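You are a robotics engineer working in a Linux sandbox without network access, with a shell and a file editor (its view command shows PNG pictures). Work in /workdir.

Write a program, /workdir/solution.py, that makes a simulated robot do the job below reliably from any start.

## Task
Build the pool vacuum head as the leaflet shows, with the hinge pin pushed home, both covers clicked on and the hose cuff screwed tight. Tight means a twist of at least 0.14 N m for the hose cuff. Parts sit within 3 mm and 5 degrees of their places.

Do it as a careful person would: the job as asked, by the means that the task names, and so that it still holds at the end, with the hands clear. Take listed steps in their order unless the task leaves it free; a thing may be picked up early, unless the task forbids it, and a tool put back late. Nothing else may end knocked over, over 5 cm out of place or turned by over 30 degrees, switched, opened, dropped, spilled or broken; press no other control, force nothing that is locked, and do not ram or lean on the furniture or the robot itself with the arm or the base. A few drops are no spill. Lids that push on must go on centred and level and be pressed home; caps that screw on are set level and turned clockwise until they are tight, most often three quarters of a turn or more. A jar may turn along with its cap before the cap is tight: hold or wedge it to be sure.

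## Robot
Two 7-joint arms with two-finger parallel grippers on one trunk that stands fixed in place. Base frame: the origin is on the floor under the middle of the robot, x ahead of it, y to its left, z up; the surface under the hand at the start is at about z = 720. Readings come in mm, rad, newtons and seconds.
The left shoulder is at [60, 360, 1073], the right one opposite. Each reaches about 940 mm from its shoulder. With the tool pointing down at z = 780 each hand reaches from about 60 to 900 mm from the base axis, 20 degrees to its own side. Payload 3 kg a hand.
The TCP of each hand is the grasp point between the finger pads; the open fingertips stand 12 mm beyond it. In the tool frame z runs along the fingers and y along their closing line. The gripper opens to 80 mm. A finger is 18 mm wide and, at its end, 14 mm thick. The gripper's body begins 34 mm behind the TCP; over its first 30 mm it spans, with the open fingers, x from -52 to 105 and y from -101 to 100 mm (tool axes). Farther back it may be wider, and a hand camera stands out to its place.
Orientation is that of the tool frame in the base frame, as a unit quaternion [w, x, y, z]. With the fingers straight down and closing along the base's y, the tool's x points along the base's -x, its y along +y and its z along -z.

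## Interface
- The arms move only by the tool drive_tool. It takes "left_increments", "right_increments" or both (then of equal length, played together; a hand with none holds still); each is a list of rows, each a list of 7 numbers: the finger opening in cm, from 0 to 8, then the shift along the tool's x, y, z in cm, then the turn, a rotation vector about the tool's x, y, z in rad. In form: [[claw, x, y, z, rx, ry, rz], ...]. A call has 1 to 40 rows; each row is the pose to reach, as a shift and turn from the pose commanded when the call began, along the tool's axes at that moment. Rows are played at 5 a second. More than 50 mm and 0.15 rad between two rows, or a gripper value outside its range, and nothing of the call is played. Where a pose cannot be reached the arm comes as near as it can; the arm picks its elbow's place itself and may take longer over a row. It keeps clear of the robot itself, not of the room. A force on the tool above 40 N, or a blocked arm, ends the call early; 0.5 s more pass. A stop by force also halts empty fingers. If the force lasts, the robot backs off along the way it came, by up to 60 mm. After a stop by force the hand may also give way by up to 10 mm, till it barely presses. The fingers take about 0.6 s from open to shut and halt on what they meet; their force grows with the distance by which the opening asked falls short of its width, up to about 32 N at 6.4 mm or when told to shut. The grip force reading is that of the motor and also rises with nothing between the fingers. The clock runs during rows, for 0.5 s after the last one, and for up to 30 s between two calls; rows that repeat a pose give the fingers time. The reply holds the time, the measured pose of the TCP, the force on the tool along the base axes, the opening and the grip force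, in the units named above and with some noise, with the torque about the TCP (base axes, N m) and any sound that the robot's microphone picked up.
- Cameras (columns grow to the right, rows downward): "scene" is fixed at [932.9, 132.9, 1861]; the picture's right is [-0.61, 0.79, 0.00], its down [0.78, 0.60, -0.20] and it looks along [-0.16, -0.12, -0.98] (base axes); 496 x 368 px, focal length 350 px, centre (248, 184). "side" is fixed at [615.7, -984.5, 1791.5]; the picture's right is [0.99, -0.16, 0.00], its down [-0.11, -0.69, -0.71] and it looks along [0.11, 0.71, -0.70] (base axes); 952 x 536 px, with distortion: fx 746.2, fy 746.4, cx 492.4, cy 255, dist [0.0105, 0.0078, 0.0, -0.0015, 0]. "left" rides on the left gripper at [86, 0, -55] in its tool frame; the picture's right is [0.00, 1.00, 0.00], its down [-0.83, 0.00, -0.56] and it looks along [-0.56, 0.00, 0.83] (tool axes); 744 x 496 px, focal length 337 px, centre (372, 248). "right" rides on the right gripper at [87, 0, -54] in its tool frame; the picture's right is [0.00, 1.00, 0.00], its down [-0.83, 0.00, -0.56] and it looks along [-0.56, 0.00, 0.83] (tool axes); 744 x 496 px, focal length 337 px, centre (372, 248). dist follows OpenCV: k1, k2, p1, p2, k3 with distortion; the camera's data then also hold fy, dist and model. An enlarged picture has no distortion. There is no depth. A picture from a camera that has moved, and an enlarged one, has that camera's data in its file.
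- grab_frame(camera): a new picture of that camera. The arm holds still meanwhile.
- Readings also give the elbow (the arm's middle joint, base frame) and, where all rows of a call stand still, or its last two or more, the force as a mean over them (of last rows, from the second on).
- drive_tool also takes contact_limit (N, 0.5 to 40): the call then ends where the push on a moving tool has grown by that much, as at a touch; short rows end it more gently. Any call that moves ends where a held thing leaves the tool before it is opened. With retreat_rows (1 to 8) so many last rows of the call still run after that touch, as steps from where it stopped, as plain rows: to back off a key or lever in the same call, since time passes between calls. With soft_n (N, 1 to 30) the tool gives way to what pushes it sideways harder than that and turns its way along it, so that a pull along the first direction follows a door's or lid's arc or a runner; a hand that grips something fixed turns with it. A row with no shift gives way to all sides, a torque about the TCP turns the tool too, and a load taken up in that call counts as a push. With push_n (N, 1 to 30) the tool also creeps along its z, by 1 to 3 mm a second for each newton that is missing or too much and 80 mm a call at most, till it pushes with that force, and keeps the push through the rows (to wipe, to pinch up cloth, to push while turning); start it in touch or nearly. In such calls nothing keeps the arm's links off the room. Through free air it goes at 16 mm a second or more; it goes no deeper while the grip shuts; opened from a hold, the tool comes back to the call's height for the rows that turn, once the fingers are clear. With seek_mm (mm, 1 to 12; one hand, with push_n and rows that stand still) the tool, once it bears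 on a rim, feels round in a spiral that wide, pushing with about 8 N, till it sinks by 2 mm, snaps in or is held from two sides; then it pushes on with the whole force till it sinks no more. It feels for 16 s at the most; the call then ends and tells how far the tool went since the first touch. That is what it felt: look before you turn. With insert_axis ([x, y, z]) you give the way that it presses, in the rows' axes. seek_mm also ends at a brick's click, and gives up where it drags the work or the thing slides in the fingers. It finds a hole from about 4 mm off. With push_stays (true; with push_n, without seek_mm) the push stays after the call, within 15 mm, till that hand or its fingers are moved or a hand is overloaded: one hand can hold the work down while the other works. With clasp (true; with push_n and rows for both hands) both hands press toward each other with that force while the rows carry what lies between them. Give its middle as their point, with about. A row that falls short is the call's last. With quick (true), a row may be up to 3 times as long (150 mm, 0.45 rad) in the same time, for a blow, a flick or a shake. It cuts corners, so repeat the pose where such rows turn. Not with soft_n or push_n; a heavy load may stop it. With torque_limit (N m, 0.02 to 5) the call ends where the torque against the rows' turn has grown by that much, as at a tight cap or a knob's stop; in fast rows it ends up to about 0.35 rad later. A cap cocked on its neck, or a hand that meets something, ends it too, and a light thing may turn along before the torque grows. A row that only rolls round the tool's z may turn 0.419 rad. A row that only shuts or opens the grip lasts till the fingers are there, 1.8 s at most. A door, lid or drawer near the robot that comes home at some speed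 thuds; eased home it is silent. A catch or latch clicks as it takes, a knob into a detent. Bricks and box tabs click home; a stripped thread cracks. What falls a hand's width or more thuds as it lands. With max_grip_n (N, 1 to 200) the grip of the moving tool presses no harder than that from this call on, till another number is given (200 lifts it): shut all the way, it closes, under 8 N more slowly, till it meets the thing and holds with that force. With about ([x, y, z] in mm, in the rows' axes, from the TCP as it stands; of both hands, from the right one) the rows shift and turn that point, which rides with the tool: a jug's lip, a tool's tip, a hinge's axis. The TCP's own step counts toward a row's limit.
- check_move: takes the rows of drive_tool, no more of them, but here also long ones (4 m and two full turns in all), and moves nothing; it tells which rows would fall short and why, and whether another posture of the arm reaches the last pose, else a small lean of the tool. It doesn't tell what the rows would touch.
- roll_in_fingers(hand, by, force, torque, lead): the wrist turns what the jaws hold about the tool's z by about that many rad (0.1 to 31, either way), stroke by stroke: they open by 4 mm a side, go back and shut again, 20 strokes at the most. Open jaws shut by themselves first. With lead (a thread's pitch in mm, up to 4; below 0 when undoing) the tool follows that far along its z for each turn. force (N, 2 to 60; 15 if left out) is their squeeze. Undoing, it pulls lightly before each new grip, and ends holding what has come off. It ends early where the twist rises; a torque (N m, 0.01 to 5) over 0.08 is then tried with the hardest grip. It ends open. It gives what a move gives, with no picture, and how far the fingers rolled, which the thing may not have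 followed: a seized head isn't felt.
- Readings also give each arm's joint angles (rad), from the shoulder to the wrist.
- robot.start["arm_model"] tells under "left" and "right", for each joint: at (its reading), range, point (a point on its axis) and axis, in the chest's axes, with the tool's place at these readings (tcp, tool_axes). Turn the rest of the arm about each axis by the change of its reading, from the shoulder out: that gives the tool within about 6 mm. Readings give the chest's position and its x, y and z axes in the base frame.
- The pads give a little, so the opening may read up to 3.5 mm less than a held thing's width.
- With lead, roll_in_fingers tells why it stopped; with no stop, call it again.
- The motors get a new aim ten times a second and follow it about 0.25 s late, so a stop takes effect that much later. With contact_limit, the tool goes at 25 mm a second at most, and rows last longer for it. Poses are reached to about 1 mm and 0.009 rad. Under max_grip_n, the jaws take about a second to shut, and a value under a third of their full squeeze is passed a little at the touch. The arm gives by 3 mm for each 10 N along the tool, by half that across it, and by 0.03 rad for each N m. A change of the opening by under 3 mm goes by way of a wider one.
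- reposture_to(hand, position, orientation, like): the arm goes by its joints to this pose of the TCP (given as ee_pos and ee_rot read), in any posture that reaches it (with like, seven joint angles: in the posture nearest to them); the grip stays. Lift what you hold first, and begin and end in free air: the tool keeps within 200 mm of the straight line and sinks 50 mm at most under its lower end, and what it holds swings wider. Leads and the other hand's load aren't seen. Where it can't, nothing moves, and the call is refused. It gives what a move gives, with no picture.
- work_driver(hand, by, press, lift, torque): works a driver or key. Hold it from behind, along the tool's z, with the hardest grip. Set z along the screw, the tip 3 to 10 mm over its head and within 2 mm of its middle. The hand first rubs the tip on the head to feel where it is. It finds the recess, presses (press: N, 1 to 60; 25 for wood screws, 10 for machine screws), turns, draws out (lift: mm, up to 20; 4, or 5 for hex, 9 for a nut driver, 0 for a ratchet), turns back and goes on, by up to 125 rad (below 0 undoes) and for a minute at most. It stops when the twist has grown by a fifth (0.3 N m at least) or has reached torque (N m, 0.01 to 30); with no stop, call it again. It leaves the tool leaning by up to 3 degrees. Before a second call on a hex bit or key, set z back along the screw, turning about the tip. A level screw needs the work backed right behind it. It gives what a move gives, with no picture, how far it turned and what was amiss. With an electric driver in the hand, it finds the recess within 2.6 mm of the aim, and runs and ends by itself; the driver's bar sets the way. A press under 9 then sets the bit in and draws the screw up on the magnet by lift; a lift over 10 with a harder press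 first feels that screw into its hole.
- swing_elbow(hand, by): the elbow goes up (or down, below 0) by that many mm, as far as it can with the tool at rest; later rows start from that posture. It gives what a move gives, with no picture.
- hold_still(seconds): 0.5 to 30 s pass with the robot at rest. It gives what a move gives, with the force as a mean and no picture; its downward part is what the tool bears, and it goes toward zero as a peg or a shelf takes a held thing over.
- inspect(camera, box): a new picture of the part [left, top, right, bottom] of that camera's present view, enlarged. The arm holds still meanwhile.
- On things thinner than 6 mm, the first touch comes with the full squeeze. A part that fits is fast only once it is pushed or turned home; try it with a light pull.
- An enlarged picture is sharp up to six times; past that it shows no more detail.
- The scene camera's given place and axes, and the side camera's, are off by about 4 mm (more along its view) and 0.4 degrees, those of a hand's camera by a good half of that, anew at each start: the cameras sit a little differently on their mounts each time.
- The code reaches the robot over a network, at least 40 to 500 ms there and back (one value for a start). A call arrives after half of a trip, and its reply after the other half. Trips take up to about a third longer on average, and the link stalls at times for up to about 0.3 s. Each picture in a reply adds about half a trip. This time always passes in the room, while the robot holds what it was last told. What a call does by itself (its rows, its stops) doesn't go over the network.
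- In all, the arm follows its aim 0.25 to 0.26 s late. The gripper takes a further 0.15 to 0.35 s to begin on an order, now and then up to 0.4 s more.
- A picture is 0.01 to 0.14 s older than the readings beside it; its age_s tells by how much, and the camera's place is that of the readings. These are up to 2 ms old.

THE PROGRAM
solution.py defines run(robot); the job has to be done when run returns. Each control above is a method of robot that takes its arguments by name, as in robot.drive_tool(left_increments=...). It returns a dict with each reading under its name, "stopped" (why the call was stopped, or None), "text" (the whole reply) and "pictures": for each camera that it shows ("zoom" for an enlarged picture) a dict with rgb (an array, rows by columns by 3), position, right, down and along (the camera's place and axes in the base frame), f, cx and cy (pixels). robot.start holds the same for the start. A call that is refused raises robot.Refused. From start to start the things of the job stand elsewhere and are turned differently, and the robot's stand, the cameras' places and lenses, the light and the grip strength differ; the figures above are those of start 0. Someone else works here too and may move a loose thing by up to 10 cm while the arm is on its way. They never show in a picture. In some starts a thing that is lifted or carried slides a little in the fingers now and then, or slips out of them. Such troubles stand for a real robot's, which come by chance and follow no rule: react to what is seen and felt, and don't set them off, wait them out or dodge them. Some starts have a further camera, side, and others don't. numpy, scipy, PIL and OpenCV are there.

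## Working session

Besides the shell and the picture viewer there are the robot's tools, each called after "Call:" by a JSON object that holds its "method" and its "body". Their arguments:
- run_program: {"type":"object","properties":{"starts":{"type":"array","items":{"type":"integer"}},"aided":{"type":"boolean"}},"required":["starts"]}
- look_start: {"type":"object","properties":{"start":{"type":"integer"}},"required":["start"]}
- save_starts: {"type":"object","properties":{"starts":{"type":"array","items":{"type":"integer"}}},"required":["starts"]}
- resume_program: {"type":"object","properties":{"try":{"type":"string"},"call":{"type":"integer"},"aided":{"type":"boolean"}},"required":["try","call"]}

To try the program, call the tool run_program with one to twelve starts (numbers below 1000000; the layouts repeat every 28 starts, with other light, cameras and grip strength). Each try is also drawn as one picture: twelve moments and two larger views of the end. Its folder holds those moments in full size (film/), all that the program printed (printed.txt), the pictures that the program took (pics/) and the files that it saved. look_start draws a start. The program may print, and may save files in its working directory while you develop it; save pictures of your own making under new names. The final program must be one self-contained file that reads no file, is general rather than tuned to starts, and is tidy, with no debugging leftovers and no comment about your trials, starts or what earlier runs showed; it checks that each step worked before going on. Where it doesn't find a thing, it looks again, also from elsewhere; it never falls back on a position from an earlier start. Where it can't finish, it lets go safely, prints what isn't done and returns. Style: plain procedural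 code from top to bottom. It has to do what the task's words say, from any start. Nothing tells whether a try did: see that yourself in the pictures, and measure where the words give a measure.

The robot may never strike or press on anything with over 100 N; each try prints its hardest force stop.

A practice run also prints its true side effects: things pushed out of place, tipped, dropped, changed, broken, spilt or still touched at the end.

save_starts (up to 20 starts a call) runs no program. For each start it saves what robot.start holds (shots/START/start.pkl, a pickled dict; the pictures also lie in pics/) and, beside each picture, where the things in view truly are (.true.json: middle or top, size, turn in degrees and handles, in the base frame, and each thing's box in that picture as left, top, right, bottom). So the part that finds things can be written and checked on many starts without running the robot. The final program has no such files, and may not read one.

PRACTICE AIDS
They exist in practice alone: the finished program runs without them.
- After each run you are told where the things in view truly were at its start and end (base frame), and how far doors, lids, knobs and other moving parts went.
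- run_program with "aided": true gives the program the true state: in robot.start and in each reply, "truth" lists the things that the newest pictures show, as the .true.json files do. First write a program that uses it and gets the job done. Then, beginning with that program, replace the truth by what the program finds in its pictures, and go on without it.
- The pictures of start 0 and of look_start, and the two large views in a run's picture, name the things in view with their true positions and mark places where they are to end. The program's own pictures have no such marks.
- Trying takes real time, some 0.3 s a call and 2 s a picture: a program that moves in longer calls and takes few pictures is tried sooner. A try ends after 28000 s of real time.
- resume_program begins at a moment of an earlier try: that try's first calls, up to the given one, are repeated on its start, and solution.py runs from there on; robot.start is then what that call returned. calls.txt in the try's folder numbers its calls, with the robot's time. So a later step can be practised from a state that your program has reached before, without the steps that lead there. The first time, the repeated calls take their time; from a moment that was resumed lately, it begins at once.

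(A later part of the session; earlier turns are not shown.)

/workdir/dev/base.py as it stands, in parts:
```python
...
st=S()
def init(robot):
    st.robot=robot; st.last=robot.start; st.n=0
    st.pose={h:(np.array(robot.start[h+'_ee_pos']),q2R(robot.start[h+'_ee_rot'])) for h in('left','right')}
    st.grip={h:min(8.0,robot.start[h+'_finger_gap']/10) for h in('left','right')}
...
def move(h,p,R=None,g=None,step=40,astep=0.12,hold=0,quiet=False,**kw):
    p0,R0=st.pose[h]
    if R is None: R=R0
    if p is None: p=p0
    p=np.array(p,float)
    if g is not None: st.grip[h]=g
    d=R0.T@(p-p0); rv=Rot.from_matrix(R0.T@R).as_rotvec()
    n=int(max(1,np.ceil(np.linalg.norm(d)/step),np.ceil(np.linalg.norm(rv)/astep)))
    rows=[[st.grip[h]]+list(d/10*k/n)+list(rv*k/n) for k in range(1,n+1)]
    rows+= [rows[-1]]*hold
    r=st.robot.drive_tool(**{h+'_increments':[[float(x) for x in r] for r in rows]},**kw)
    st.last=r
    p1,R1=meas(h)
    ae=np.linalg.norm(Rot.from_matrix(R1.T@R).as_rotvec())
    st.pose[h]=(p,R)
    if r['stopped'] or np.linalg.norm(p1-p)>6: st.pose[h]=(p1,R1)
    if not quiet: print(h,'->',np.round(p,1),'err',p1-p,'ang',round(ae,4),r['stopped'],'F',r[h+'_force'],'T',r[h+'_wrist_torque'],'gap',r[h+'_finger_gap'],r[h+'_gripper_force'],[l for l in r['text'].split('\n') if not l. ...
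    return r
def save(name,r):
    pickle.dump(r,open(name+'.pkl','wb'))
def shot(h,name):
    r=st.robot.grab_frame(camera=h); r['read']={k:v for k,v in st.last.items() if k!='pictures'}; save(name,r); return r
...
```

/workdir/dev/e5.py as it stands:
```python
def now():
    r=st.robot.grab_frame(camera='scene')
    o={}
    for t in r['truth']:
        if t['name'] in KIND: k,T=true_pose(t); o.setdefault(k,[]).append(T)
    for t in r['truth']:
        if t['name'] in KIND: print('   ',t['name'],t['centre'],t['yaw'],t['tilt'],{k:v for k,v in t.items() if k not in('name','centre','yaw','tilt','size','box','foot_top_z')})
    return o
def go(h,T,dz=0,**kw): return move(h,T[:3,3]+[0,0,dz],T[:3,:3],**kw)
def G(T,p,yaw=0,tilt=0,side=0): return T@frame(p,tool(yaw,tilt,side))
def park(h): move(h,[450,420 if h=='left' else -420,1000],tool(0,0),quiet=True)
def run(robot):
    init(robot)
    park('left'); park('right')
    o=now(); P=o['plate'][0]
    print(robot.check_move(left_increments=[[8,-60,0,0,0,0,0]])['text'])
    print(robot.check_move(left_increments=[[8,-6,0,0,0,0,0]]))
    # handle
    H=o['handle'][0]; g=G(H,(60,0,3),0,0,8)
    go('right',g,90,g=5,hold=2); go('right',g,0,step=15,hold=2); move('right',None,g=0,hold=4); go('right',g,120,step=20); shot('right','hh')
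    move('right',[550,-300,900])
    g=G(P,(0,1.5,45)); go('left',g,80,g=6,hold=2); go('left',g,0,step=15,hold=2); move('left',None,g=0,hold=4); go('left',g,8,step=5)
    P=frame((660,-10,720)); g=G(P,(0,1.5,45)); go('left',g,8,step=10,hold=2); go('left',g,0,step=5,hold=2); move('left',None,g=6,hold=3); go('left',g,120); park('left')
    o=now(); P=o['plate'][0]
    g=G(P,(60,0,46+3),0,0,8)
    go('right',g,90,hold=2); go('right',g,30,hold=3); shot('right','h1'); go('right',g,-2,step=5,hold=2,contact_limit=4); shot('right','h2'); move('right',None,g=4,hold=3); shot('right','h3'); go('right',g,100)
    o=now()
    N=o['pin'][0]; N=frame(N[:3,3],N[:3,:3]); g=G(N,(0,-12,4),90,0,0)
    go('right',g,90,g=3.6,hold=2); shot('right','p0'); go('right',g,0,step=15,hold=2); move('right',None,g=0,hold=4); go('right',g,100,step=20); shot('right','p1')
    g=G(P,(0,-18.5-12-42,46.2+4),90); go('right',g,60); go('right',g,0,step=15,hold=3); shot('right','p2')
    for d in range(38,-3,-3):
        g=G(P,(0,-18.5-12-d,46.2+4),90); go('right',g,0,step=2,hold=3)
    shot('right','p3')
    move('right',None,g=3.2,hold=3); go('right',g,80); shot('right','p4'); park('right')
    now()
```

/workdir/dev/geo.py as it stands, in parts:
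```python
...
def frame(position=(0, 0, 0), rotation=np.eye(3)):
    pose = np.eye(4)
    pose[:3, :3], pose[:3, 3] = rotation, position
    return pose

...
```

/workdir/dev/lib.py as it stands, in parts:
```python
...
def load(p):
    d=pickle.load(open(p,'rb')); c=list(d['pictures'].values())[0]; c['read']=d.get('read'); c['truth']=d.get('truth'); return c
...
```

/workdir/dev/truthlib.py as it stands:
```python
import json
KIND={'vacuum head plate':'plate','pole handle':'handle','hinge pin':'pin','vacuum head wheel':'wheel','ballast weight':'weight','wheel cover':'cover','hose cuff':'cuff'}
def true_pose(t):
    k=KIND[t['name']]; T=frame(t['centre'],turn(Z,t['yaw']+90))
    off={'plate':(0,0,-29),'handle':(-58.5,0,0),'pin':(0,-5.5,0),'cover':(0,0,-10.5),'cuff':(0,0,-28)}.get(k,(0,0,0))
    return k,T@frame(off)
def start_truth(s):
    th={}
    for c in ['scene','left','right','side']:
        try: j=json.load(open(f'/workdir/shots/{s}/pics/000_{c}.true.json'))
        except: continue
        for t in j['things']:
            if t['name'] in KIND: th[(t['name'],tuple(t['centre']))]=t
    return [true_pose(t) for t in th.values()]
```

```bash
cd /workdir; cut -c1-260 runs/007_start3/printed.txt | grep -v '^    ' | head -42; cat runs/007_start3/calls.txt | tail -28
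```

```text
left hand would fall short: row 1 (row 1: the arm is stretched; short by 198.0 mm and 0.0 rad; no clear posture reaches the last pose from here)
{'stopped': None, 'text': 'every row is in reach', 'every row is in reach': '', 'truth': [{'name': 'vacuum head plate', 'centre': [741.0, 26.0, 749.0], 'size': [300.0, 180.0, 58.0], 'yaw': -89.0, 'tilt': 0, 'foot_top_z': [720.0, 778.0]}, {'name': 'pole handle'
right -> [ 649.4 -187.4  826. ] err [-0.07 -0.51 -0.6 ] ang 0.002 None F [-0.4, 0.2, 0.0] T [0.0, -0.01, 0.0] gap 50.1 0.1 []
right -> [ 649.4 -187.4  736. ] err [0.33 0.29 1.5 ] ang 0.0028 None F [-1.0, 0.2, 4.2] T [-0.18, -0.07, -0.01] gap 50.0 0.1 []
right -> [ 649.4 -187.4  736. ] err [-0.47 -0.31  0.  ] ang 0.0014 None F [0.9, 0.5, -0.4] T [-0.03, 0.03, -0.01] gap 25.8 28.7 []
right -> [ 649.4 -187.4  856. ] err [ 0.13 -0.01  0.6 ] ang 0.0014 None F [0.3, -0.1, -0.5] T [0.01, -0.01, -0.01] gap 25.8 28.7 []
right -> [ 550. -300.  900.] err [0.1 0.8 0. ] ang 0.0014 None F [-0.8, 0.4, -0.5] T [0.04, 0.01, 0.0] gap 25.8 29.1 []
left -> [741.   27.5 845. ] err [ 0.03 -0.2  -0.2 ] ang 0.0032 None F [0.2, -0.6, -0.4] T [0.0, 0.02, 0.01] gap 59.9 0.1 []
left -> [741.   27.5 765. ] err [ 0.43 -0.1   0.  ] ang 0.0032 None F [0.0, 0.6, 0.1] T [0.01, 0.01, 0.05] gap 59.9 0.1 []
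left -> [741.   27.5 765. ] err [0.43 0.   0.2 ] ang 0.0032 None F [0.0, 0.7, -0.5] T [-0.1, -0.15, -0.02] gap 40.8 29.1 []
left -> [741.   27.5 773. ] err [-0.17  0.5   1.  ] ang 0.0032 None F [-0.4, -0.3, -3.6] T [0.02, 0.0, 0.0] gap 40.6 28.8 []
left -> [660.   -8.5 773. ] err [ 0.1 -0.2  0.2] ang 0.0028 None F [0.8, -0.1, -3.3] T [-0.02, -0.01, 0.01] gap 40.6 29.4 []
left -> [660.   -8.5 765. ] err [0.3 0.3 0.1] ang 0.0 None F [-0.3, -0.9, -3.2] T [-0.07, -0.06, -0.02] gap 40.6 29.5 []
left -> [660.   -8.5 765. ] err [0.3 0.4 0.1] ang 0.0 None F [-0.1, 0.4, 0.2] T [-0.01, 0.01, -0.01] gap 59.8 0.1 []
left -> [660.   -8.5 885. ] err [ 0.4  0.9 -0.6] ang 0.0 None F [1.0, 1.1, -0.5] T [0.0, -0.01, -0.01] gap 59.8 0.1 []
right -> [720. -10. 859.] err [0.6 1.2 0.2] ang 0.0051 None F [0.6, 0.0, 0.3] T [0.04, -0.03, 0.01] gap 25.8 29.3 []
right -> [720. -10. 799.] err [1.8 1.7 1.2] ang 0.0051 None F [0.4, 0.3, -0.5] T [0.04, 0.0, -0.01] gap 25.8 28.5 []
right -> [720. -10. 767.] err [1.1 0.7 1.7] ang 0.0051 stopped in row 9 (right hand): the force on the tool changed by as much as was asked; the commanded pose now lies on the row's line, as far along as the tool got F [0.3, -0.2, 1.1] T [0.01, 0.05, 0.0] gap 
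right -> [721.1  -9.3 768.7] err [-0.5 -1.2  0.2] ang 0.0 None F [0.3, 0.4, -0.2] T [-0.02, 0.02, -0.03] gap 39.5 0.0 []
right -> [720. -10. 869.] err [-0.6 -0.3 -0.2] ang 0.0051 None F [0.9, -0.2, -0.5] T [0.04, -0.02, 0.01] gap 39.5 0.1 []
right -> [ 611.7 -319.7  824. ] err [-0.87 -0.87  0.1 ] ang 0.0028 None F [-0.1, 0.1, 0.3] T [0.0, -0.04, 0.0] gap 35.8 0.2 []
right -> [ 611.7 -319.7  734. ] err [-0.47 -0.57 -0.1 ] ang 0.0028 None F [0.5, -0.1, 1.0] T [-0.01, -0.02, 0.02] gap 35.8 0.1 []
right -> [ 611.7 -319.7  734. ] err [-0.47 -0.67 -0.1 ] ang 0.0028 None F [0.0, 0.5, 0.0] T [-0.01, -0.01, -0.03] gap 19.6 29.0 []
right -> [ 611.7 -319.7  834. ] err [-0.57 -1.67 -0.1 ] ang 0.002 None F [1.8, -0.3, -0.6] T [0.01, 0.04, 0.02] gap 19.6 28.9 []
right -> [660.  -82.5 830.2] err [-0.1  0.  -0.1] ang 0.0063 None F [0.9, 0.6, 0.3] T [-0.01, 0.02, 0.02] gap 19.6 28.8 []
right -> [660.  -82.5 770.2] err [-1.  -0.7 -0.5] ang 0.0063 None F [-0.5, 0.0, -0.5] T [0.0, 0.01, -0.01] gap 19.6 28.9 []
right -> [660.  -78.5 770.2] err [-0.9 -0.9 -0.4] ang 0.0063 None F [-0.3, 0.3, -0.4] T [-0.01, 0.01, -0.02] gap 19.6 29.3 []
right -> [660.  -75.5 770.2] err [-1.  -1.1 -0.6] ang 0.0063 None F [0.3, 0.3, -0.2] T [0.0, 0.02, -0.03] gap 19.6 28.3 []
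right -> [660.  -72.5 770.2] err [-0.8 -0.5  0.3] ang 0.0063 None F [-0.6, 0.1, 0.2] T [0.0, 0.0, -0.01] gap 19.6 29.1 []
right -> [660.  -69.5 770.2] err [-0.4 -0.9  0.4] ang 0.0063 None F [-0.2, 0.4, -0.4] T [0.01, 0.0, 0.01] gap 19.6 28.7 []
right -> [660.  -66.5 770.2] err [-0.5 -1.2  0.2] ang 0.0063 None F [-0.6, 0.2, 0.0] T [0.0, 0.0, -0.02] gap 19.6 28.9 []
right -> [660.  -63.5 770.2] err [-1.  -1.4  0.3] ang 0.004 None F [0.0, 0.5, -0.5] T [-0.04, 0.01, 0.05] gap 19.6 28.9 []
right -> [660.  -60.5 770.2] err [-1.  -1.   0.2] ang 0.004 None F [0.4, 1.4, -0.1] T [-0.02, -0.02, -0.02] gap 19.6 29.0 []
right -> [660.  -57.5 770.2] err [-0.8 -1.5  0.2] ang 0.0063 None F [-0.1, 0.3, 0.0] T [-0.03, -0.02, 0.03] gap 19.6 29.3 []
right -> [660.  -54.5 770.2] err [-0.4 -0.6  0.1] ang 0.0063 None F [-1.0, 0.3, 1.1] T [0.0, 0.02, 0.02] gap 19.6 29.6 []
right -> [660.  -51.5 770.2] err [-0.6 -1.5  0. ] ang 0.0063 None F [0.1, -0.2, -1.2] T [0.01, -0.03, 0.0] gap 19.6 29.2 []
right -> [660.  -48.5 770.2] err [-0.1 -0.5  0. ] ang 0.0063 None F [-1.0, 0.2, 0.7] T [0.0, -0.03, 0.01] gap 19.6 28.4 []
right -> [660.  -45.5 770.2] err [-0.4 -1.4 -0.2] ang 0.0063 None F [0.1, 1.1, -0.3] T [0.02, 0.0, -0.01] gap 19.6 28.5 []
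right -> [660.  -42.5 770.2] err [-0.4 -1.5 -0.3] ang 0.0063 None F [-0.1, -0.1, -0.8] T [-0.03, -0.01, -0.03] gap 19.6 28.5 []
right -> [660.  -39.5 770.2] err [ 0.1 -1.3 -0.1] ang 0.004 None F [0.5, 0.1, -0.8] T [-0.01, -0.02, 0.01] gap 19.6 29.0 []
right -> [660.  -39.5 770.2] err [-0.4 -1.  -0.2] ang 0.004 None F [-0.3, 0.2, 0.4] T [0.02, 0.05, -0.02] gap 31.5 0.1 []
right -> [660.  -39.5 850.2] err [-0.1 -0.9  0.3] ang 0.004 None F [0.0, -1.5, -0.8] T [-0.02, 0.0, -0.03] gap 31.5 0.1 []
32 56.6 s grab_frame
33 59.1 s drive_tool
34 61.3 s drive_tool
35 63.1 s drive_tool
36 63.3 s grab_frame
37 66.0 s drive_tool
38 68.2 s drive_tool
39 68.4 s grab_frame
40 70.4 s drive_tool
41 72.2 s drive_tool
42 73.9 s drive_tool
43 75.7 s drive_tool
44 77.5 s drive_tool
45 79.2 s drive_tool
46 81.0 s drive_tool
47 82.8 s drive_tool
48 84.6 s drive_tool
49 86.4 s drive_tool
50 88.2 s drive_tool
51 90.0 s drive_tool
52 91.8 s drive_tool
53 93.5 s drive_tool
54 93.8 s grab_frame
55 95.9 s drive_tool
56 97.1 s drive_tool
57 97.3 s grab_frame
58 101.2 s drive_tool
59 101.5 s grab_frame
```

```bash
cd /workdir; cat > dev/sheet.py <<'EOF'
import sys,pickle,numpy as np,cv2
from PIL import Image
run=sys.argv[1]; cols=int(sys.argv[2]); ims=[]
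for n in sys.argv[3:]:
    if n.endswith('.png') or n.endswith('.jpg'): a=np.array(Image.open(f'{run}/{n}').convert('RGB'))
    else: a=list(pickle.load(open(f'{run}/{n}.pkl','rb'))['pictures'].values())[0]['rgb']
    a=cv2.resize(np.ascontiguousarray(a),(744,496)); cv2.putText(a,n,(5,20),0,.7,(255,255,0),2); ims.append(a)
while len(ims)%cols: ims.append(ims[0]*0)
Image.fromarray(np.vstack([np.hstack(ims[i:i+cols]) for i in range(0,len(ims),cols)])).save('m0.png')
EOF
python dev/sheet.py runs/007_start3 3 hh h1 h2 p0 p1 p2 p3 p4 h3
```

```text
(no output)
```

View /workdir/m0.png

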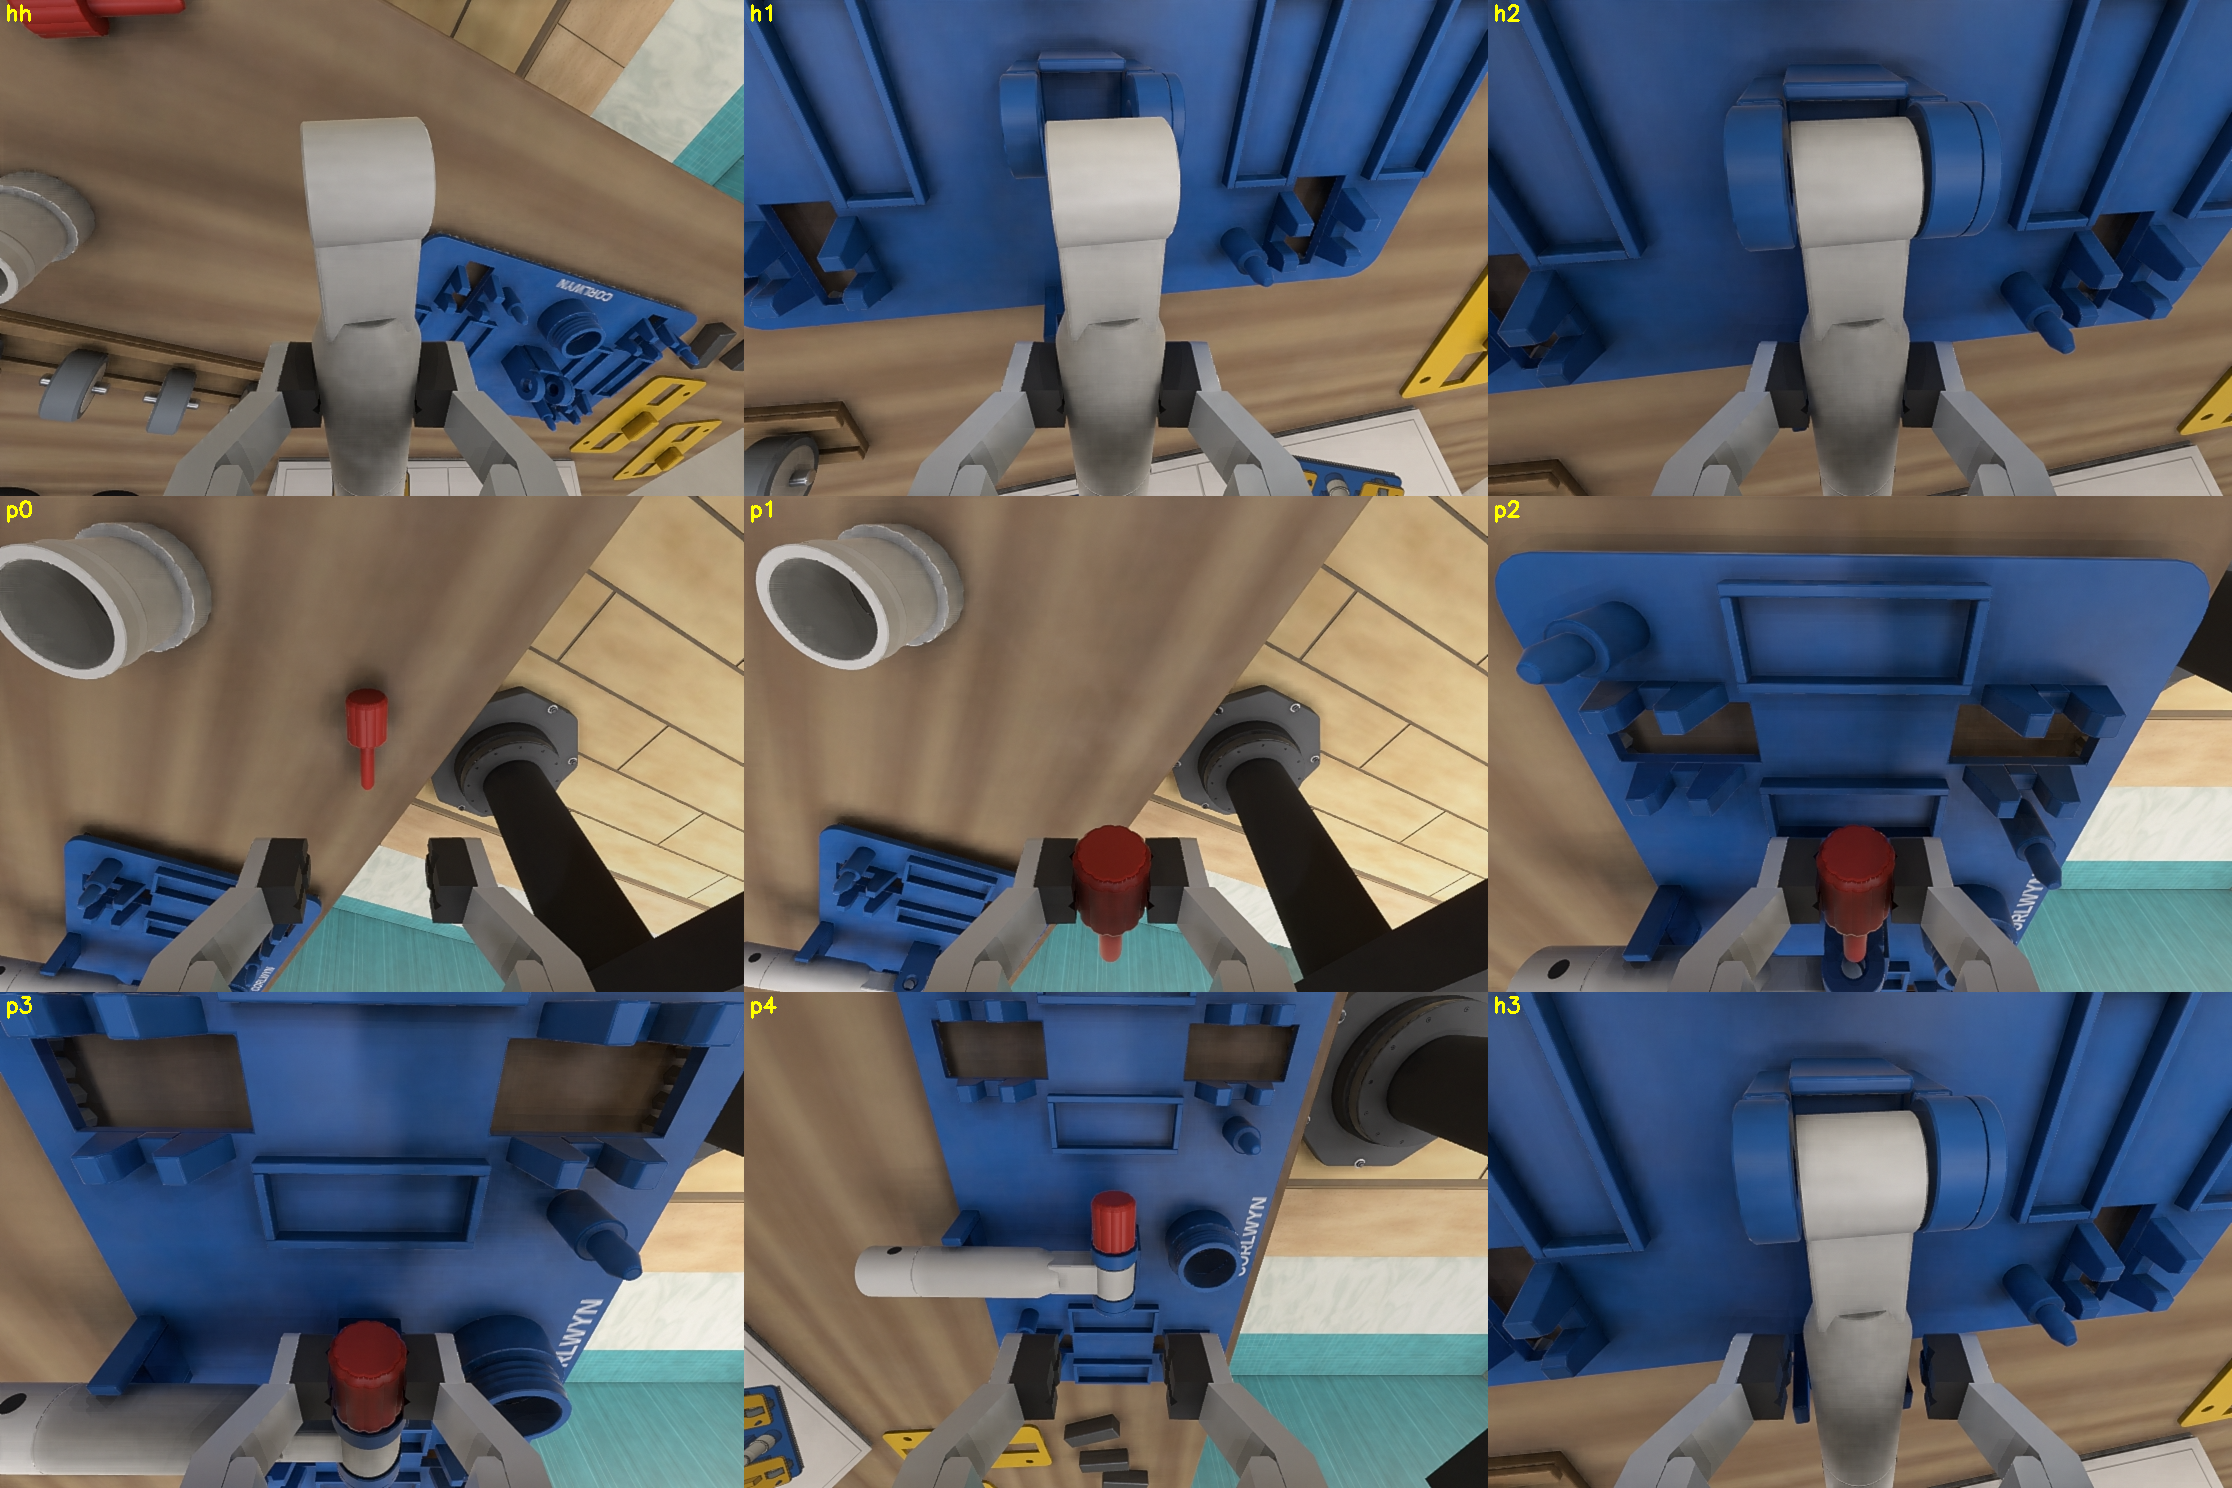

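```bash
cd /workdir; python - <<'EOF'
s=open('dev/e5.py').read()
head=s[:s.index('def run(robot)')].replace("""    for t in r['truth']:
        if t['name'] in KIND: print(""","""    for t in r['truth']:
        if t['name'] in KIND and abs(t['centre'][0]-660)<100 and abs(t['centre'][1]+10)<160: print(""")
open('dev/ehead.py','w').write(head)
EOF
cat > dev/e6.py <<'EOF'
def run(robot):
    init(robot)
    o=now(); P=o['plate'][0]
    g=G(P,(0,-10.5,48)); go('right',g,60,g=7.8); go('right',g,0,step=15,hold=2)
    for f in (4,8,14,200):
        move('right',None,g=0,hold=6,max_grip_n=f)
    move('right',None,g=7.8,hold=3); go('right',g,90); park('right')
    o=now(); P=o['plate'][0]
    for W,(u,v) in zip(sorted(o['wheel'],key=lambda T:-T[1,3]),[(55,100),(-55,100),(55,-100),(-55,-100)]):
        W=frame(W[:3,3],W[:3,:3]); g=G(W,(0,0,0),0,15)@frame((0,0,-19))
        go('right',g,90,g=3.4,quiet=True); go('right',g,0,step=15,hold=2,quiet=True); move('right',None,g=0,hold=4); go('right',g,90,step=20,quiet=True)
        g=G(P,(u,v,22),0,10)@frame((0,0,-19))
        go('right',g,90,quiet=True); go('right',g,25,step=20,hold=3); shot('right',f'w{u}{v}'); go('right',g,1,step=5,hold=2,contact_limit=4); move('right',None,g=2.6,hold=3); go('right',g,90,quiet=True)
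    park('right')
    o=now(); P=o['plate'][0]
    for W,v in zip(sorted([T for T in o['weight']],key=lambda T:T[1,3]),[-131,-69,69,131]):
        g=G(W,(0,0,11),0,5)
        go('left',g,90,g=3.4,quiet=True); go('left',g,0,step=15,hold=2,quiet=True); move('left',None,g=0,hold=4); go('left',g,100,step=20,quiet=True)
        g=G(P,(0,v,22+11),0,5)
        go('left',g,90,quiet=True); go('left',g,18,step=20,hold=3); shot('left',f'b{v}'); go('left',g,0,step=5,hold=2,contact_limit=4); move('left',None,g=2.8,hold=3); go('left',g,90,quiet=True)
    park('left')
    o=now()
EOF
cat dev/base.py dev/geo.py dev/truthlib.py dev/ehead.py dev/e6.py > solution.py
```

```text
(no output)
```

Call:
{"method": "resume_program", "body": {"try": "007_start3", "call": 58, "aided": true}}

```text
start 3: the program ran to its end; ended at 288 s after 95 calls; force stops 0; side effects: none; picture: runs/008_start3/film.png
truly, at the start (base frame, mm): vacuum head plate middle [741.0, 26.0, 749.0], turned -89.0 degrees; pole handle middle [648.0, -188.0, 733.0], turned -66.0 degrees; hinge pin middle [604.0, -304.0, 730.0], turned -64.0 degrees; vacuum head wheel middle [847.0, -189.0, 748.0], turned -96.0 degrees; ballast weight middle [619.0, 473.0, 728.0], turned -109.0 degrees; vacuum head wheel middle [841.0, -248.0, 748.0], turned -96.0 degrees; ballast weight middle [646.0, 359.0, 728.0], turned -96.0 degrees; vacuum head wheel middle [833.0, -308.0, 748.0], turned -96.0 degrees; ballast weight middle [670.0, 306.0, 728.0], turned -82.0 degrees; vacuum head wheel middle [830.0, -368.0, 748.0], turned -96.0 degrees; ballast weight middle [682.0, 238.0, 728.0], turned -66.0 degrees; wheel cover middle [892.0, 448.0, 730.0], turned -72.0 degrees; wheel cover middle [823.0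, 292.0, 730.0], turned -85.0 degrees; hose cuff middle [719.0, -334.0, 748.0], turned -66.0 degrees
truly, at the end (base frame, mm): vacuum head plate middle [660.0, -2.0, 749.0], turned -91.0 degrees; pole handle middle [718.0, -4.0, 766.0], turned -91.0 degrees; hinge pin middle [660.0, -16.0, 766.0], turned -90.0 degrees; vacuum head wheel middle [716.0, 96.0, 743.0], turned -91.0 degrees; ballast weight middle [661.0, 126.0, 745.0], turned -91.0 degrees; vacuum head wheel middle [606.0, 97.0, 743.0], turned -91.0 degrees; ballast weight middle [661.0, 63.0, 745.0], turned -90.0 degrees; vacuum head wheel middle [714.0, -104.0, 743.0], turned -91.0 degrees; ballast weight middle [659.0, -71.0, 742.0], turned -91.0 degrees; vacuum head wheel middle [604.0, -103.0, 743.0], turned -91.0 degrees; ballast weight middle [658.0, -134.0, 742.0], turned -91.0 degrees; wheel cover middle [892.0, 448.0, 730.0], turned -72.0 degrees; wheel cover middle [823.0, 292.0, 730.0], turned -85.0 degrees; hose cuff middle [719.0, -334.0, 748.0], turned -66.0 degrees; slotted lateral middle [761.0, -552.0, 734.0], turned -87.0 degrees; slotted lateral middle [751.0, -618.0, 734.0], turned -92.0 degrees
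0.01] gap 20.0 29.2 ["stopped in row 3 (left hand): the force on the tool changed by as much as was asked; the commanded pose now lies on the row's line, as far along as the tool got"]
left -> [658.3 -76.8 767.4] err [0.  0.1 0.1] ang 0.002 None F [-0.3, 0.4, -0.5] T [-0.01, -0.04, 0.01] gap 27.9 0.0 []
left -> [646. 359. 739.] err [-1.1 -0.3  0.4] ang 0.005 None F [-0.4, -0.2, 0.5] T [-0.01, -0.03, -0.01] gap 19.9 29.1 []
left -> [660.2  61.  771. ] err [-0.5   0.21  0.9 ] ang 0.0055 None F [0.4, 0.0, -1.8] T [0.01, 0.0, 0.0] gap 19.9 28.6 []
left -> [660.2  61.  753. ] err [-0.6  -0.69  6.5 ] ang 0.0055 stopped in row 5 (left hand): the force on the tool changed by as much as was asked; the commanded pose now lies on the row's line, as far along as the tool got F [-0.2, 0.0, 0.1] T [0.0, 0.04, -0.01] gap 19.9 29.1 ["stopped in row 5 (left hand): the force on the tool changed by as much as was asked; the commanded pose now lies on the row's line, as far along as the tool got"]
left -> [659.6  60.3 759.5] err [0.  0.1 0. ] ang 0.002 None F [0.2, 1.0, 0.3] T [0.04, -0.01, 0.03] gap 27.9 0.1 []
left -> [619. 473. 739.] err [-0.2 -0.2  0.5] ang 0.002 None F [0.1, 0.6, 0.4] T [-0.03, 0.03, 0.02] gap 19.5 28.7 []
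left -> [661.3 123.  771. ] err [-0.79  0.62 -0.2 ] ang 0.0031 None F [-0.1, 0.8, -0.4] T [0.0, 0.01, -0.02] gap 19.5 29.3 []
left -> [661.3 123.  753. ] err [-0.09 -0.08  6.2 ] ang 0.0031 stopped in row 4 (left hand): the force on the tool changed by as much as was asked; the commanded pose now lies on the row's line, as far along as the tool got F [0.6, 0.2, 0.2] T [-0.01, 0.03, -0.01] gap 19.5 28.7 ["stopped in row 4 (left hand): the force on the tool changed by as much as was asked; the commanded pose now lies on the row's line, as far along as the tool got"]
left -> [661.2 122.9 759.2] err [ 0.   0.2 -0.1] ang 0.0 None F [0.3, 1.5, -0.2] T [0.0, -0.03, 0.01] gap 27.8 0.1 []
    vacuum head plate [660.0, -2.0, 749.0] -91.0 0 {}
    pole handle [718.0, -4.0, 766.0] -91.0 0 {}
    hinge pin [660.0, -16.0, 766.0] -90.0 25 {}
    vacuum head wheel [716.0, 96.0, 743.0] -91.0 15 {}
    ballast weight [661.0, 126.0, 745.0] -91.0 24 {}
    vacuum head wheel [606.0, 97.0, 743.0] -91.0 15 {}
    ballast weight [661.0, 63.0, 745.0] -90.0 28 {}
    vacuum head wheel [714.0, -104.0, 743.0] -91.0 15 {}
    ballast weight [659.0, -71.0, 742.0] -91.0 0 {}
    vacuum head wheel [604.0, -103.0, 743.0] -91.0 15 {}
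    ballast weight [658.0, -134.0, 742.0] -91.0 0 {}
```

```bash
cd /workdir; sed -e 's/stopped in row.*tool got F/STOP F/' -e 's/\["stopped.*//' runs/008_start3/printed.txt | cut -c1-200 | head -48; python dev/sheet.py runs/008_start3 2 w55100 w-55-100 b-131 b69
```

```text
    vacuum head plate [659.0, -9.0, 749.0] -90.0 0 {}
    pole handle [718.0, -9.0, 766.0] -90.0 0 {}
    hinge pin [659.0, -23.0, 766.0] -90.0 29 {}
right -> [659.  -19.5 828. ] err [-1.8  0.5 -3.5] ang 0.014 None F [0.2, -0.5, -0.3] T [0.01, -0.03, 0.01] gap 77.7 0.1 []
right -> [659.  -19.5 768. ] err [-1.9 -0.2 -2.5] ang 0.0117 None F [-0.8, -0.4, -0.2] T [-0.01, 0.04, -0.01] gap 77.7 0.1 []
right -> [659.  -19.5 768. ] err [-1.9 -0.1 -2. ] ang 0.0128 None F [0.8, -0.9, -0.2] T [-0.01, -0.02, -0.04] gap 64.8 2.0 []
right -> [659.  -19.5 768. ] err [-1.9  0.  -2. ] ang 0.0128 None F [1.0, 1.2, 0.3] T [-0.01, -0.05, -0.01] gap 64.7 8.2 []
right -> [659.  -19.5 768. ] err [-2.  0. -2.] ang 0.0123 None F [0.3, 0.1, 0.4] T [-0.01, 0.02, -0.03] gap 64.7 13.8 []
right -> [659.  -19.5 768. ] err [-2.   0.  -2.1] ang 0.0123 None F [0.0, -1.3, 0.5] T [0.01, 0.07, 0.05] gap 64.4 29.1 []
right -> [659.  -19.5 768. ] err [-2.   0.  -2.1] ang 0.0123 None F [0.4, -0.2, 0.2] T [-0.03, 0.03, 0.0] gap 78.5 0.0 []
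right -> [659.  -19.5 858. ] err [-2.8 -0.6 -3.7] ang 0.0123 None F [0.3, -0.3, -0.6] T [0.03, -0.02, -0.02] gap 78.5 0.1 []
    vacuum head plate [659.0, -9.0, 749.0] -90.0 0 {}
    pole handle [718.0, -9.0, 766.0] -90.0 0 {}
    hinge pin [659.0, -23.0, 766.0] -90.0 31 {}
right -> [ 842.1 -188.5  766.4] err [-0.81  0.09 -1.15] ang 0.0092 None F [0.4, -0.4, 0.4] T [-0.01, -0.02, -0.01] gap 19.1 29.0 []
right -> [710.7  91.  785.7] err [-1.7  -0.8  -4.11] ang 0.0171 None F [-0.5, 0.8, -0.1] T [0.0, 0.03, -0.02] gap 19.1 28.9 []
right -> [710.7  91.  761.7] err [-0.7  -1.    4.09] ang 0.0103 STOP F [1.0, 0.3, -0.1] T [0.02, 0.01, -0.01] gap 19.1 29.1 
right -> [710.   90.  765.8] err [-0.6  0.1 -0.1] ang 0.0 None F [0.2, -1.1, 0.0] T [0.01, 0.03, -0.03] gap 26.3 0.0 []
right -> [ 836.1 -247.5  766.4] err [-0.91  0.19  1.25] ang 0.0032 None F [0.1, 0.2, 0.5] T [0.02, -0.02, 0.02] gap 19.0 28.5 []
right -> [600.7  91.  785.7] err [-2.2  -0.2   0.29] ang 0.0026 None F [-1.3, -1.5, -0.3] T [-0.02, 0.02, 0.0] gap 19.0 28.5 []
right -> [600.7  91.  761.7] err [-0.9   0.7   3.89] ang 0.0017 STOP F [-0.3, -0.6, 1.2] T [0.01, 0.01, 0.0] gap 19.0 29.5 
right -> [599.8  91.7 765.6] err [0. 0. 0.] ang 0.0 None F [-0.1, -0.6, 0.6] T [0.01, 0.01, 0.02] gap 26.0 0.0 []
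right -> [ 828.1 -307.5  766.4] err [-0.31 -0.11  0.55] ang 0.0036 None F [0.9, 0.2, 0.6] T [-0.02, 0.01, -0.01] gap 19.5 28.8 []
right -> [ 710.7 -109.   785.7] err [-0.5   0.2  -0.61] ang 0.0046 None F [0.2, 1.6, -0.6] T [0.06, 0.0, -0.01] gap 19.5 28.1 []
right -> [ 710.7 -109.   761.7] err [-0.3  -0.4  12.39] ang 0.005 STOP F [0.2, 0.5, -1.0] T [0.03, 0.01, -0.01] gap 19.5 29.0 
right -> [ 710.4 -109.4  774.1] err [0.1 0.  0.5] ang 0.0 None F [-0.1, -0.5, -0.1] T [0.01, -0.01, 0.02] gap 26.7 0.1 []
right -> [ 825.1 -367.5  766.4] err [0.69 1.19 0.15] ang 0.0041 None F [-1.0, 0.2, 1.8] T [-0.01, 0.02, 0.02] gap 19.7 29.3 []
right -> [ 600.7 -109.   785.7] err [ 0.8  -0.2  -0.21] ang 0.0028 None F [0.5, 1.6, -1.1] T [0.04, 0.01, -0.01] gap 19.7 28.9 []
right -> [ 600.7 -109.   761.7] err [ 0.1  -0.1   3.79] ang 0.0045 STOP F [-0.4, -1.0, 0.4] T [0.02, 0.02, 0.01] gap 19.7 28.7 
right -> [ 600.8 -109.1  765.5] err [0.  0.  0.1] ang 0.002 None F [-0.6, -0.1, 1.0] T [0.0, 0.01, 0.02] gap 26.3 0.2 []
    vacuum head plate [659.0, -8.0, 749.0] -91.0 0 {}
    pole handle [718.0, -8.0, 766.0] -90.0 0 {}
    hinge pin [659.0, -24.0, 765.0] -90.0 30 {}
    vacuum head wheel [715.0, 91.0, 743.0] -90.0 15 {}
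    vacuum head wheel [605.0, 92.0, 743.0] -90.0 15 {}
    vacuum head wheel [714.0, -109.0, 743.0] -90.0 15 {}
    vacuum head wheel [604.0, -109.0, 743.0] -90.0 15 {}
left -> [682. 238. 739.] err [-0.2  0.   0.6] ang 0.001 None F [-0.3, 0.3, 0.3] T [-0.04, -0.03, 0.0] gap 19.6 29.7 []
left -> [ 656.7 -139.   771. ] err [-0.31  0.38  0.8 ] ang 0.0029 None F [0.0, -0.9, -1.3] T [-0.01, 0.01, 0.02] gap 19.6 28.9 []
left -> [ 656.7 -139.   753. ] err [ 0.29 -0.02  0.6 ] ang 0.0012 None F [0.2, 0.0, -0.5] T [-0.02, 0.0, 0.0] gap 19.6 29.2 []
left -> [ 656.7 -139.   753. ] err [ 0.29 -0.02  0.7 ] ang 0.0012 None F [-0.6, 0.3, 0.1] T [0.0, 0.01, 0.0] gap 27.8 0.0 []
left -> [670. 306. 739.] err [-0.2  0.1  0.6] ang 0.0033 None F [0.5, -0.5, 0.9] T [0.01, 0.0, -0.01] gap 20.0 29.3 []
left -> [657.8 -77.  771. ] err [0.1  0.49 0.6 ] ang 0.0029 None F [0.3, -0.4, -1.0] T [0.02, 0.0, -0.01] gap 20.0 28.6 []
left -> [657.8 -77.  753. ] err [ 0.5   0.19 14.4 ] ang 0.0012 STOP F [-0.4, 0.5, -1.6] T [-0.05, -0.02, -0.01] gap 20.0 29.2 
left -> [658.3 -76.8 767.4] err [0.  0.1 0.1] ang 0.002 None F [-0.3, 0.4, -0.5] T [-0.01, -0.04, 0.01] gap 27.9 0.0 []
left -> [646. 359. 739.] err [-1.1 -0.3  0.4] ang 0.005 None F [-0.4, -0.2, 0.5] T [-0.01, -0.03, -0.01] gap 19.9 29.1 []
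left -> [660.2  61.  771. ] err [-0.5   0.21  0.9 ] ang 0.0055 None F [0.4, 0.0, -1.8] T [0.01, 0.0, 0.0] gap 19.9 28.6 []
left -> [660.2  61.  753. ] err [-0.6  -0.69  6.5 ] ang 0.0055 STOP F [-0.2, 0.0, 0.1] T [0.0, 0.04, -0.01] gap 19.9 29.1 
```

View /workdir/m0.png

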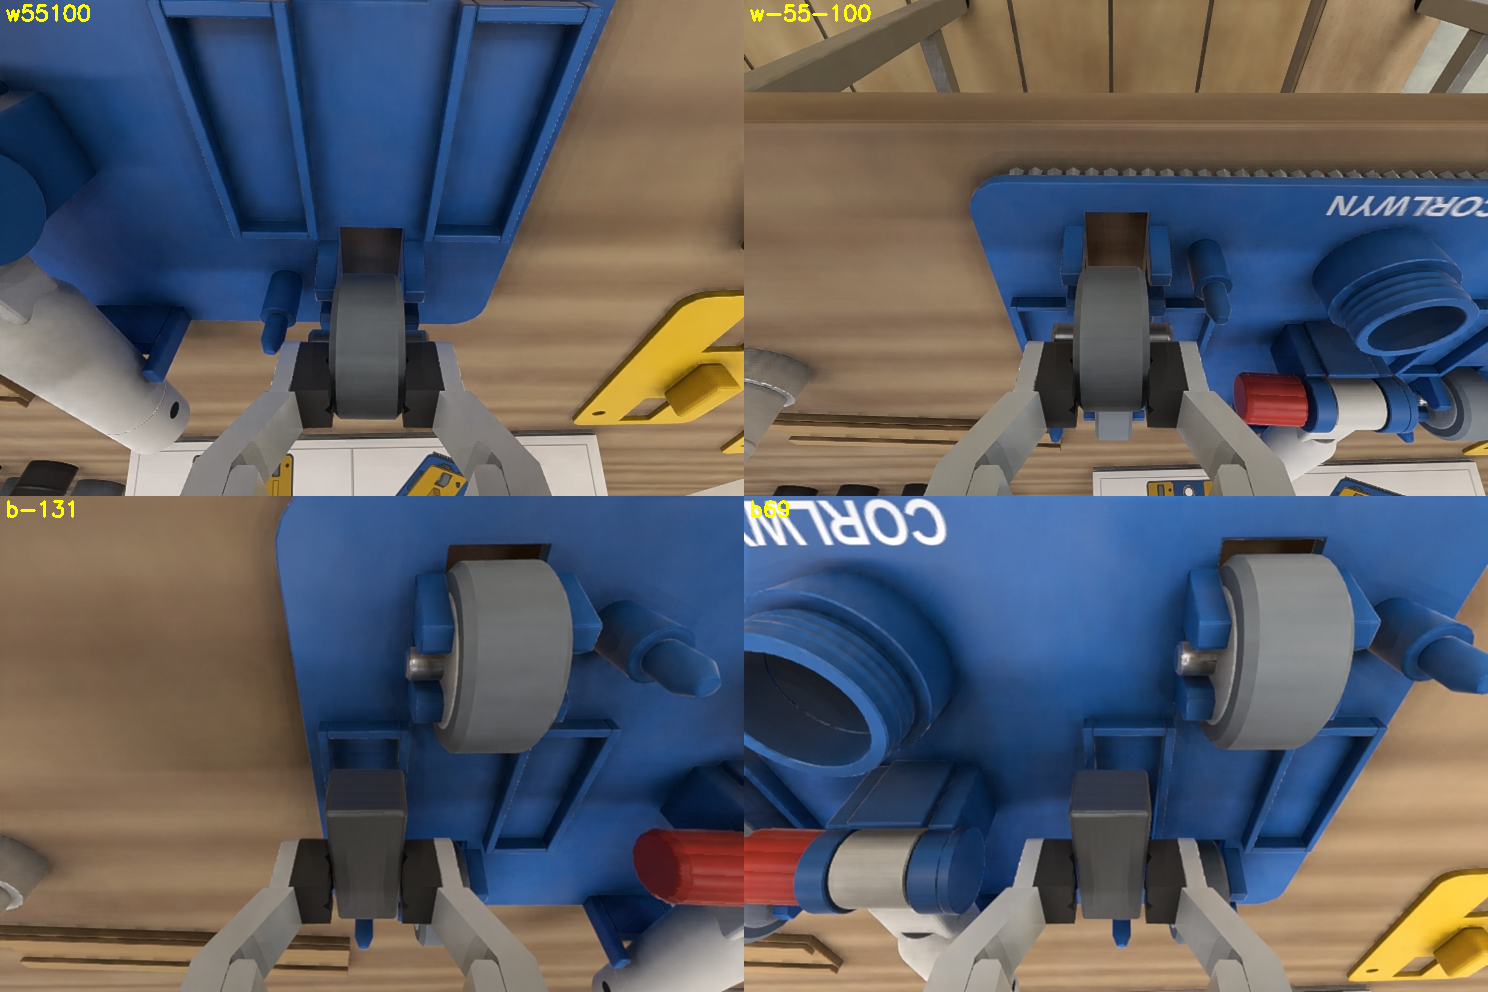

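```bash
cd /workdir; grep -n grab runs/008_start3/calls.txt | tail -12
python - <<'EOF'
s=open('dev/base.py').read()
s=s.replace("""    st.pose[h]=(p,R)
""","""    st.pose[h]=((p+p1)/2,R@Rot.from_rotvec(Rot.from_matrix(R.T@R1).as_rotvec()/2).as_matrix())
""").replace("ang',round(ae,4),r['stopped']","ang',round(ae,4),(r['stopped'] or '')[:70]").replace("l.startswith(('left_'","l.startswith(('stopped','left_'")
open('dev/base.py','w').write(s)
EOF
cat > dev/e7.py <<'EOF'
def run(robot):
    init(robot)
    o=now(); P=o['plate'][0]
    for W,v in zip(sorted([T for T in o['weight']],key=lambda T:T[1,3]),[-131,-69,69,131]):
        yaw=-90 if v==-69 else 0; w=5.6 if v==-69 else 2
        g=G(W,(0,0,11),yaw,0)
        go('left',g,90,g=w+1.4,quiet=True); go('left',g,0,step=15,hold=2,quiet=True); move('left',None,g=0,hold=4); go('left',g,100,step=20,quiet=True)
        P=now()['plate'][0]
        g=G(P,(0,v,22+11),yaw,0)
        go('left',g,90,quiet=True); go('left',g,18,step=20,hold=3); go('left',g,12,hold=3); shot('left',f'b{v}'); go('left',g,0,step=5,hold=2,contact_limit=4); move('left',None,g=w+.7,hold=3); go('left',g,90,quiet=True)
    park('left')
    o=now()
    for K,v in zip(sorted([T for T in o['cover']],key=lambda T:T[1,3]),[-100,100]):
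        g=G(K,(0,0,18),0,15)
        go('left',g,90,g=3,quiet=True); go('left',g,0,step=15,hold=2); move('left',None,g=0,hold=4); go('left',g,110,step=20,quiet=True)
        P=now()['plate'][0]
        g=G(P,(0,v,32+18),0,15)
        go('left',g,90,quiet=True); go('left',g,22,step=20,hold=3); go('left',g,18,hold=3); shot('left',f'k{v}'); go('left',g,-1,step=5,hold=2,contact_limit=4)
        p=st.pose['left'][0].copy()
        for d in range(1,9):
            move('left',p-[0,0,d],hold=3)
            if st.last['left_force'][2]>25: break
        move('left',None,g=3,hold=3); go('left',g,90,quiet=True); shot('left',f'kk{v}')
    park('left'); now()
EOF
cat dev/base.py dev/geo.py dev/truthlib.py dev/ehead.py dev/e7.py > solution.py
```

```text
59:59 97.7 s grab_frame
69:69 123.5 s grab_frame
76:76 138.1 s grab_frame
86:86 158.0 s grab_frame
96:96 177.5 s grab_frame
106:106 196.1 s grab_frame
111:111 204.7 s grab_frame
118:118 219.4 s grab_frame
128:128 240.1 s grab_frame
138:138 259.3 s grab_frame
148:148 279.3 s grab_frame
153:153 287.4 s grab_frame
```

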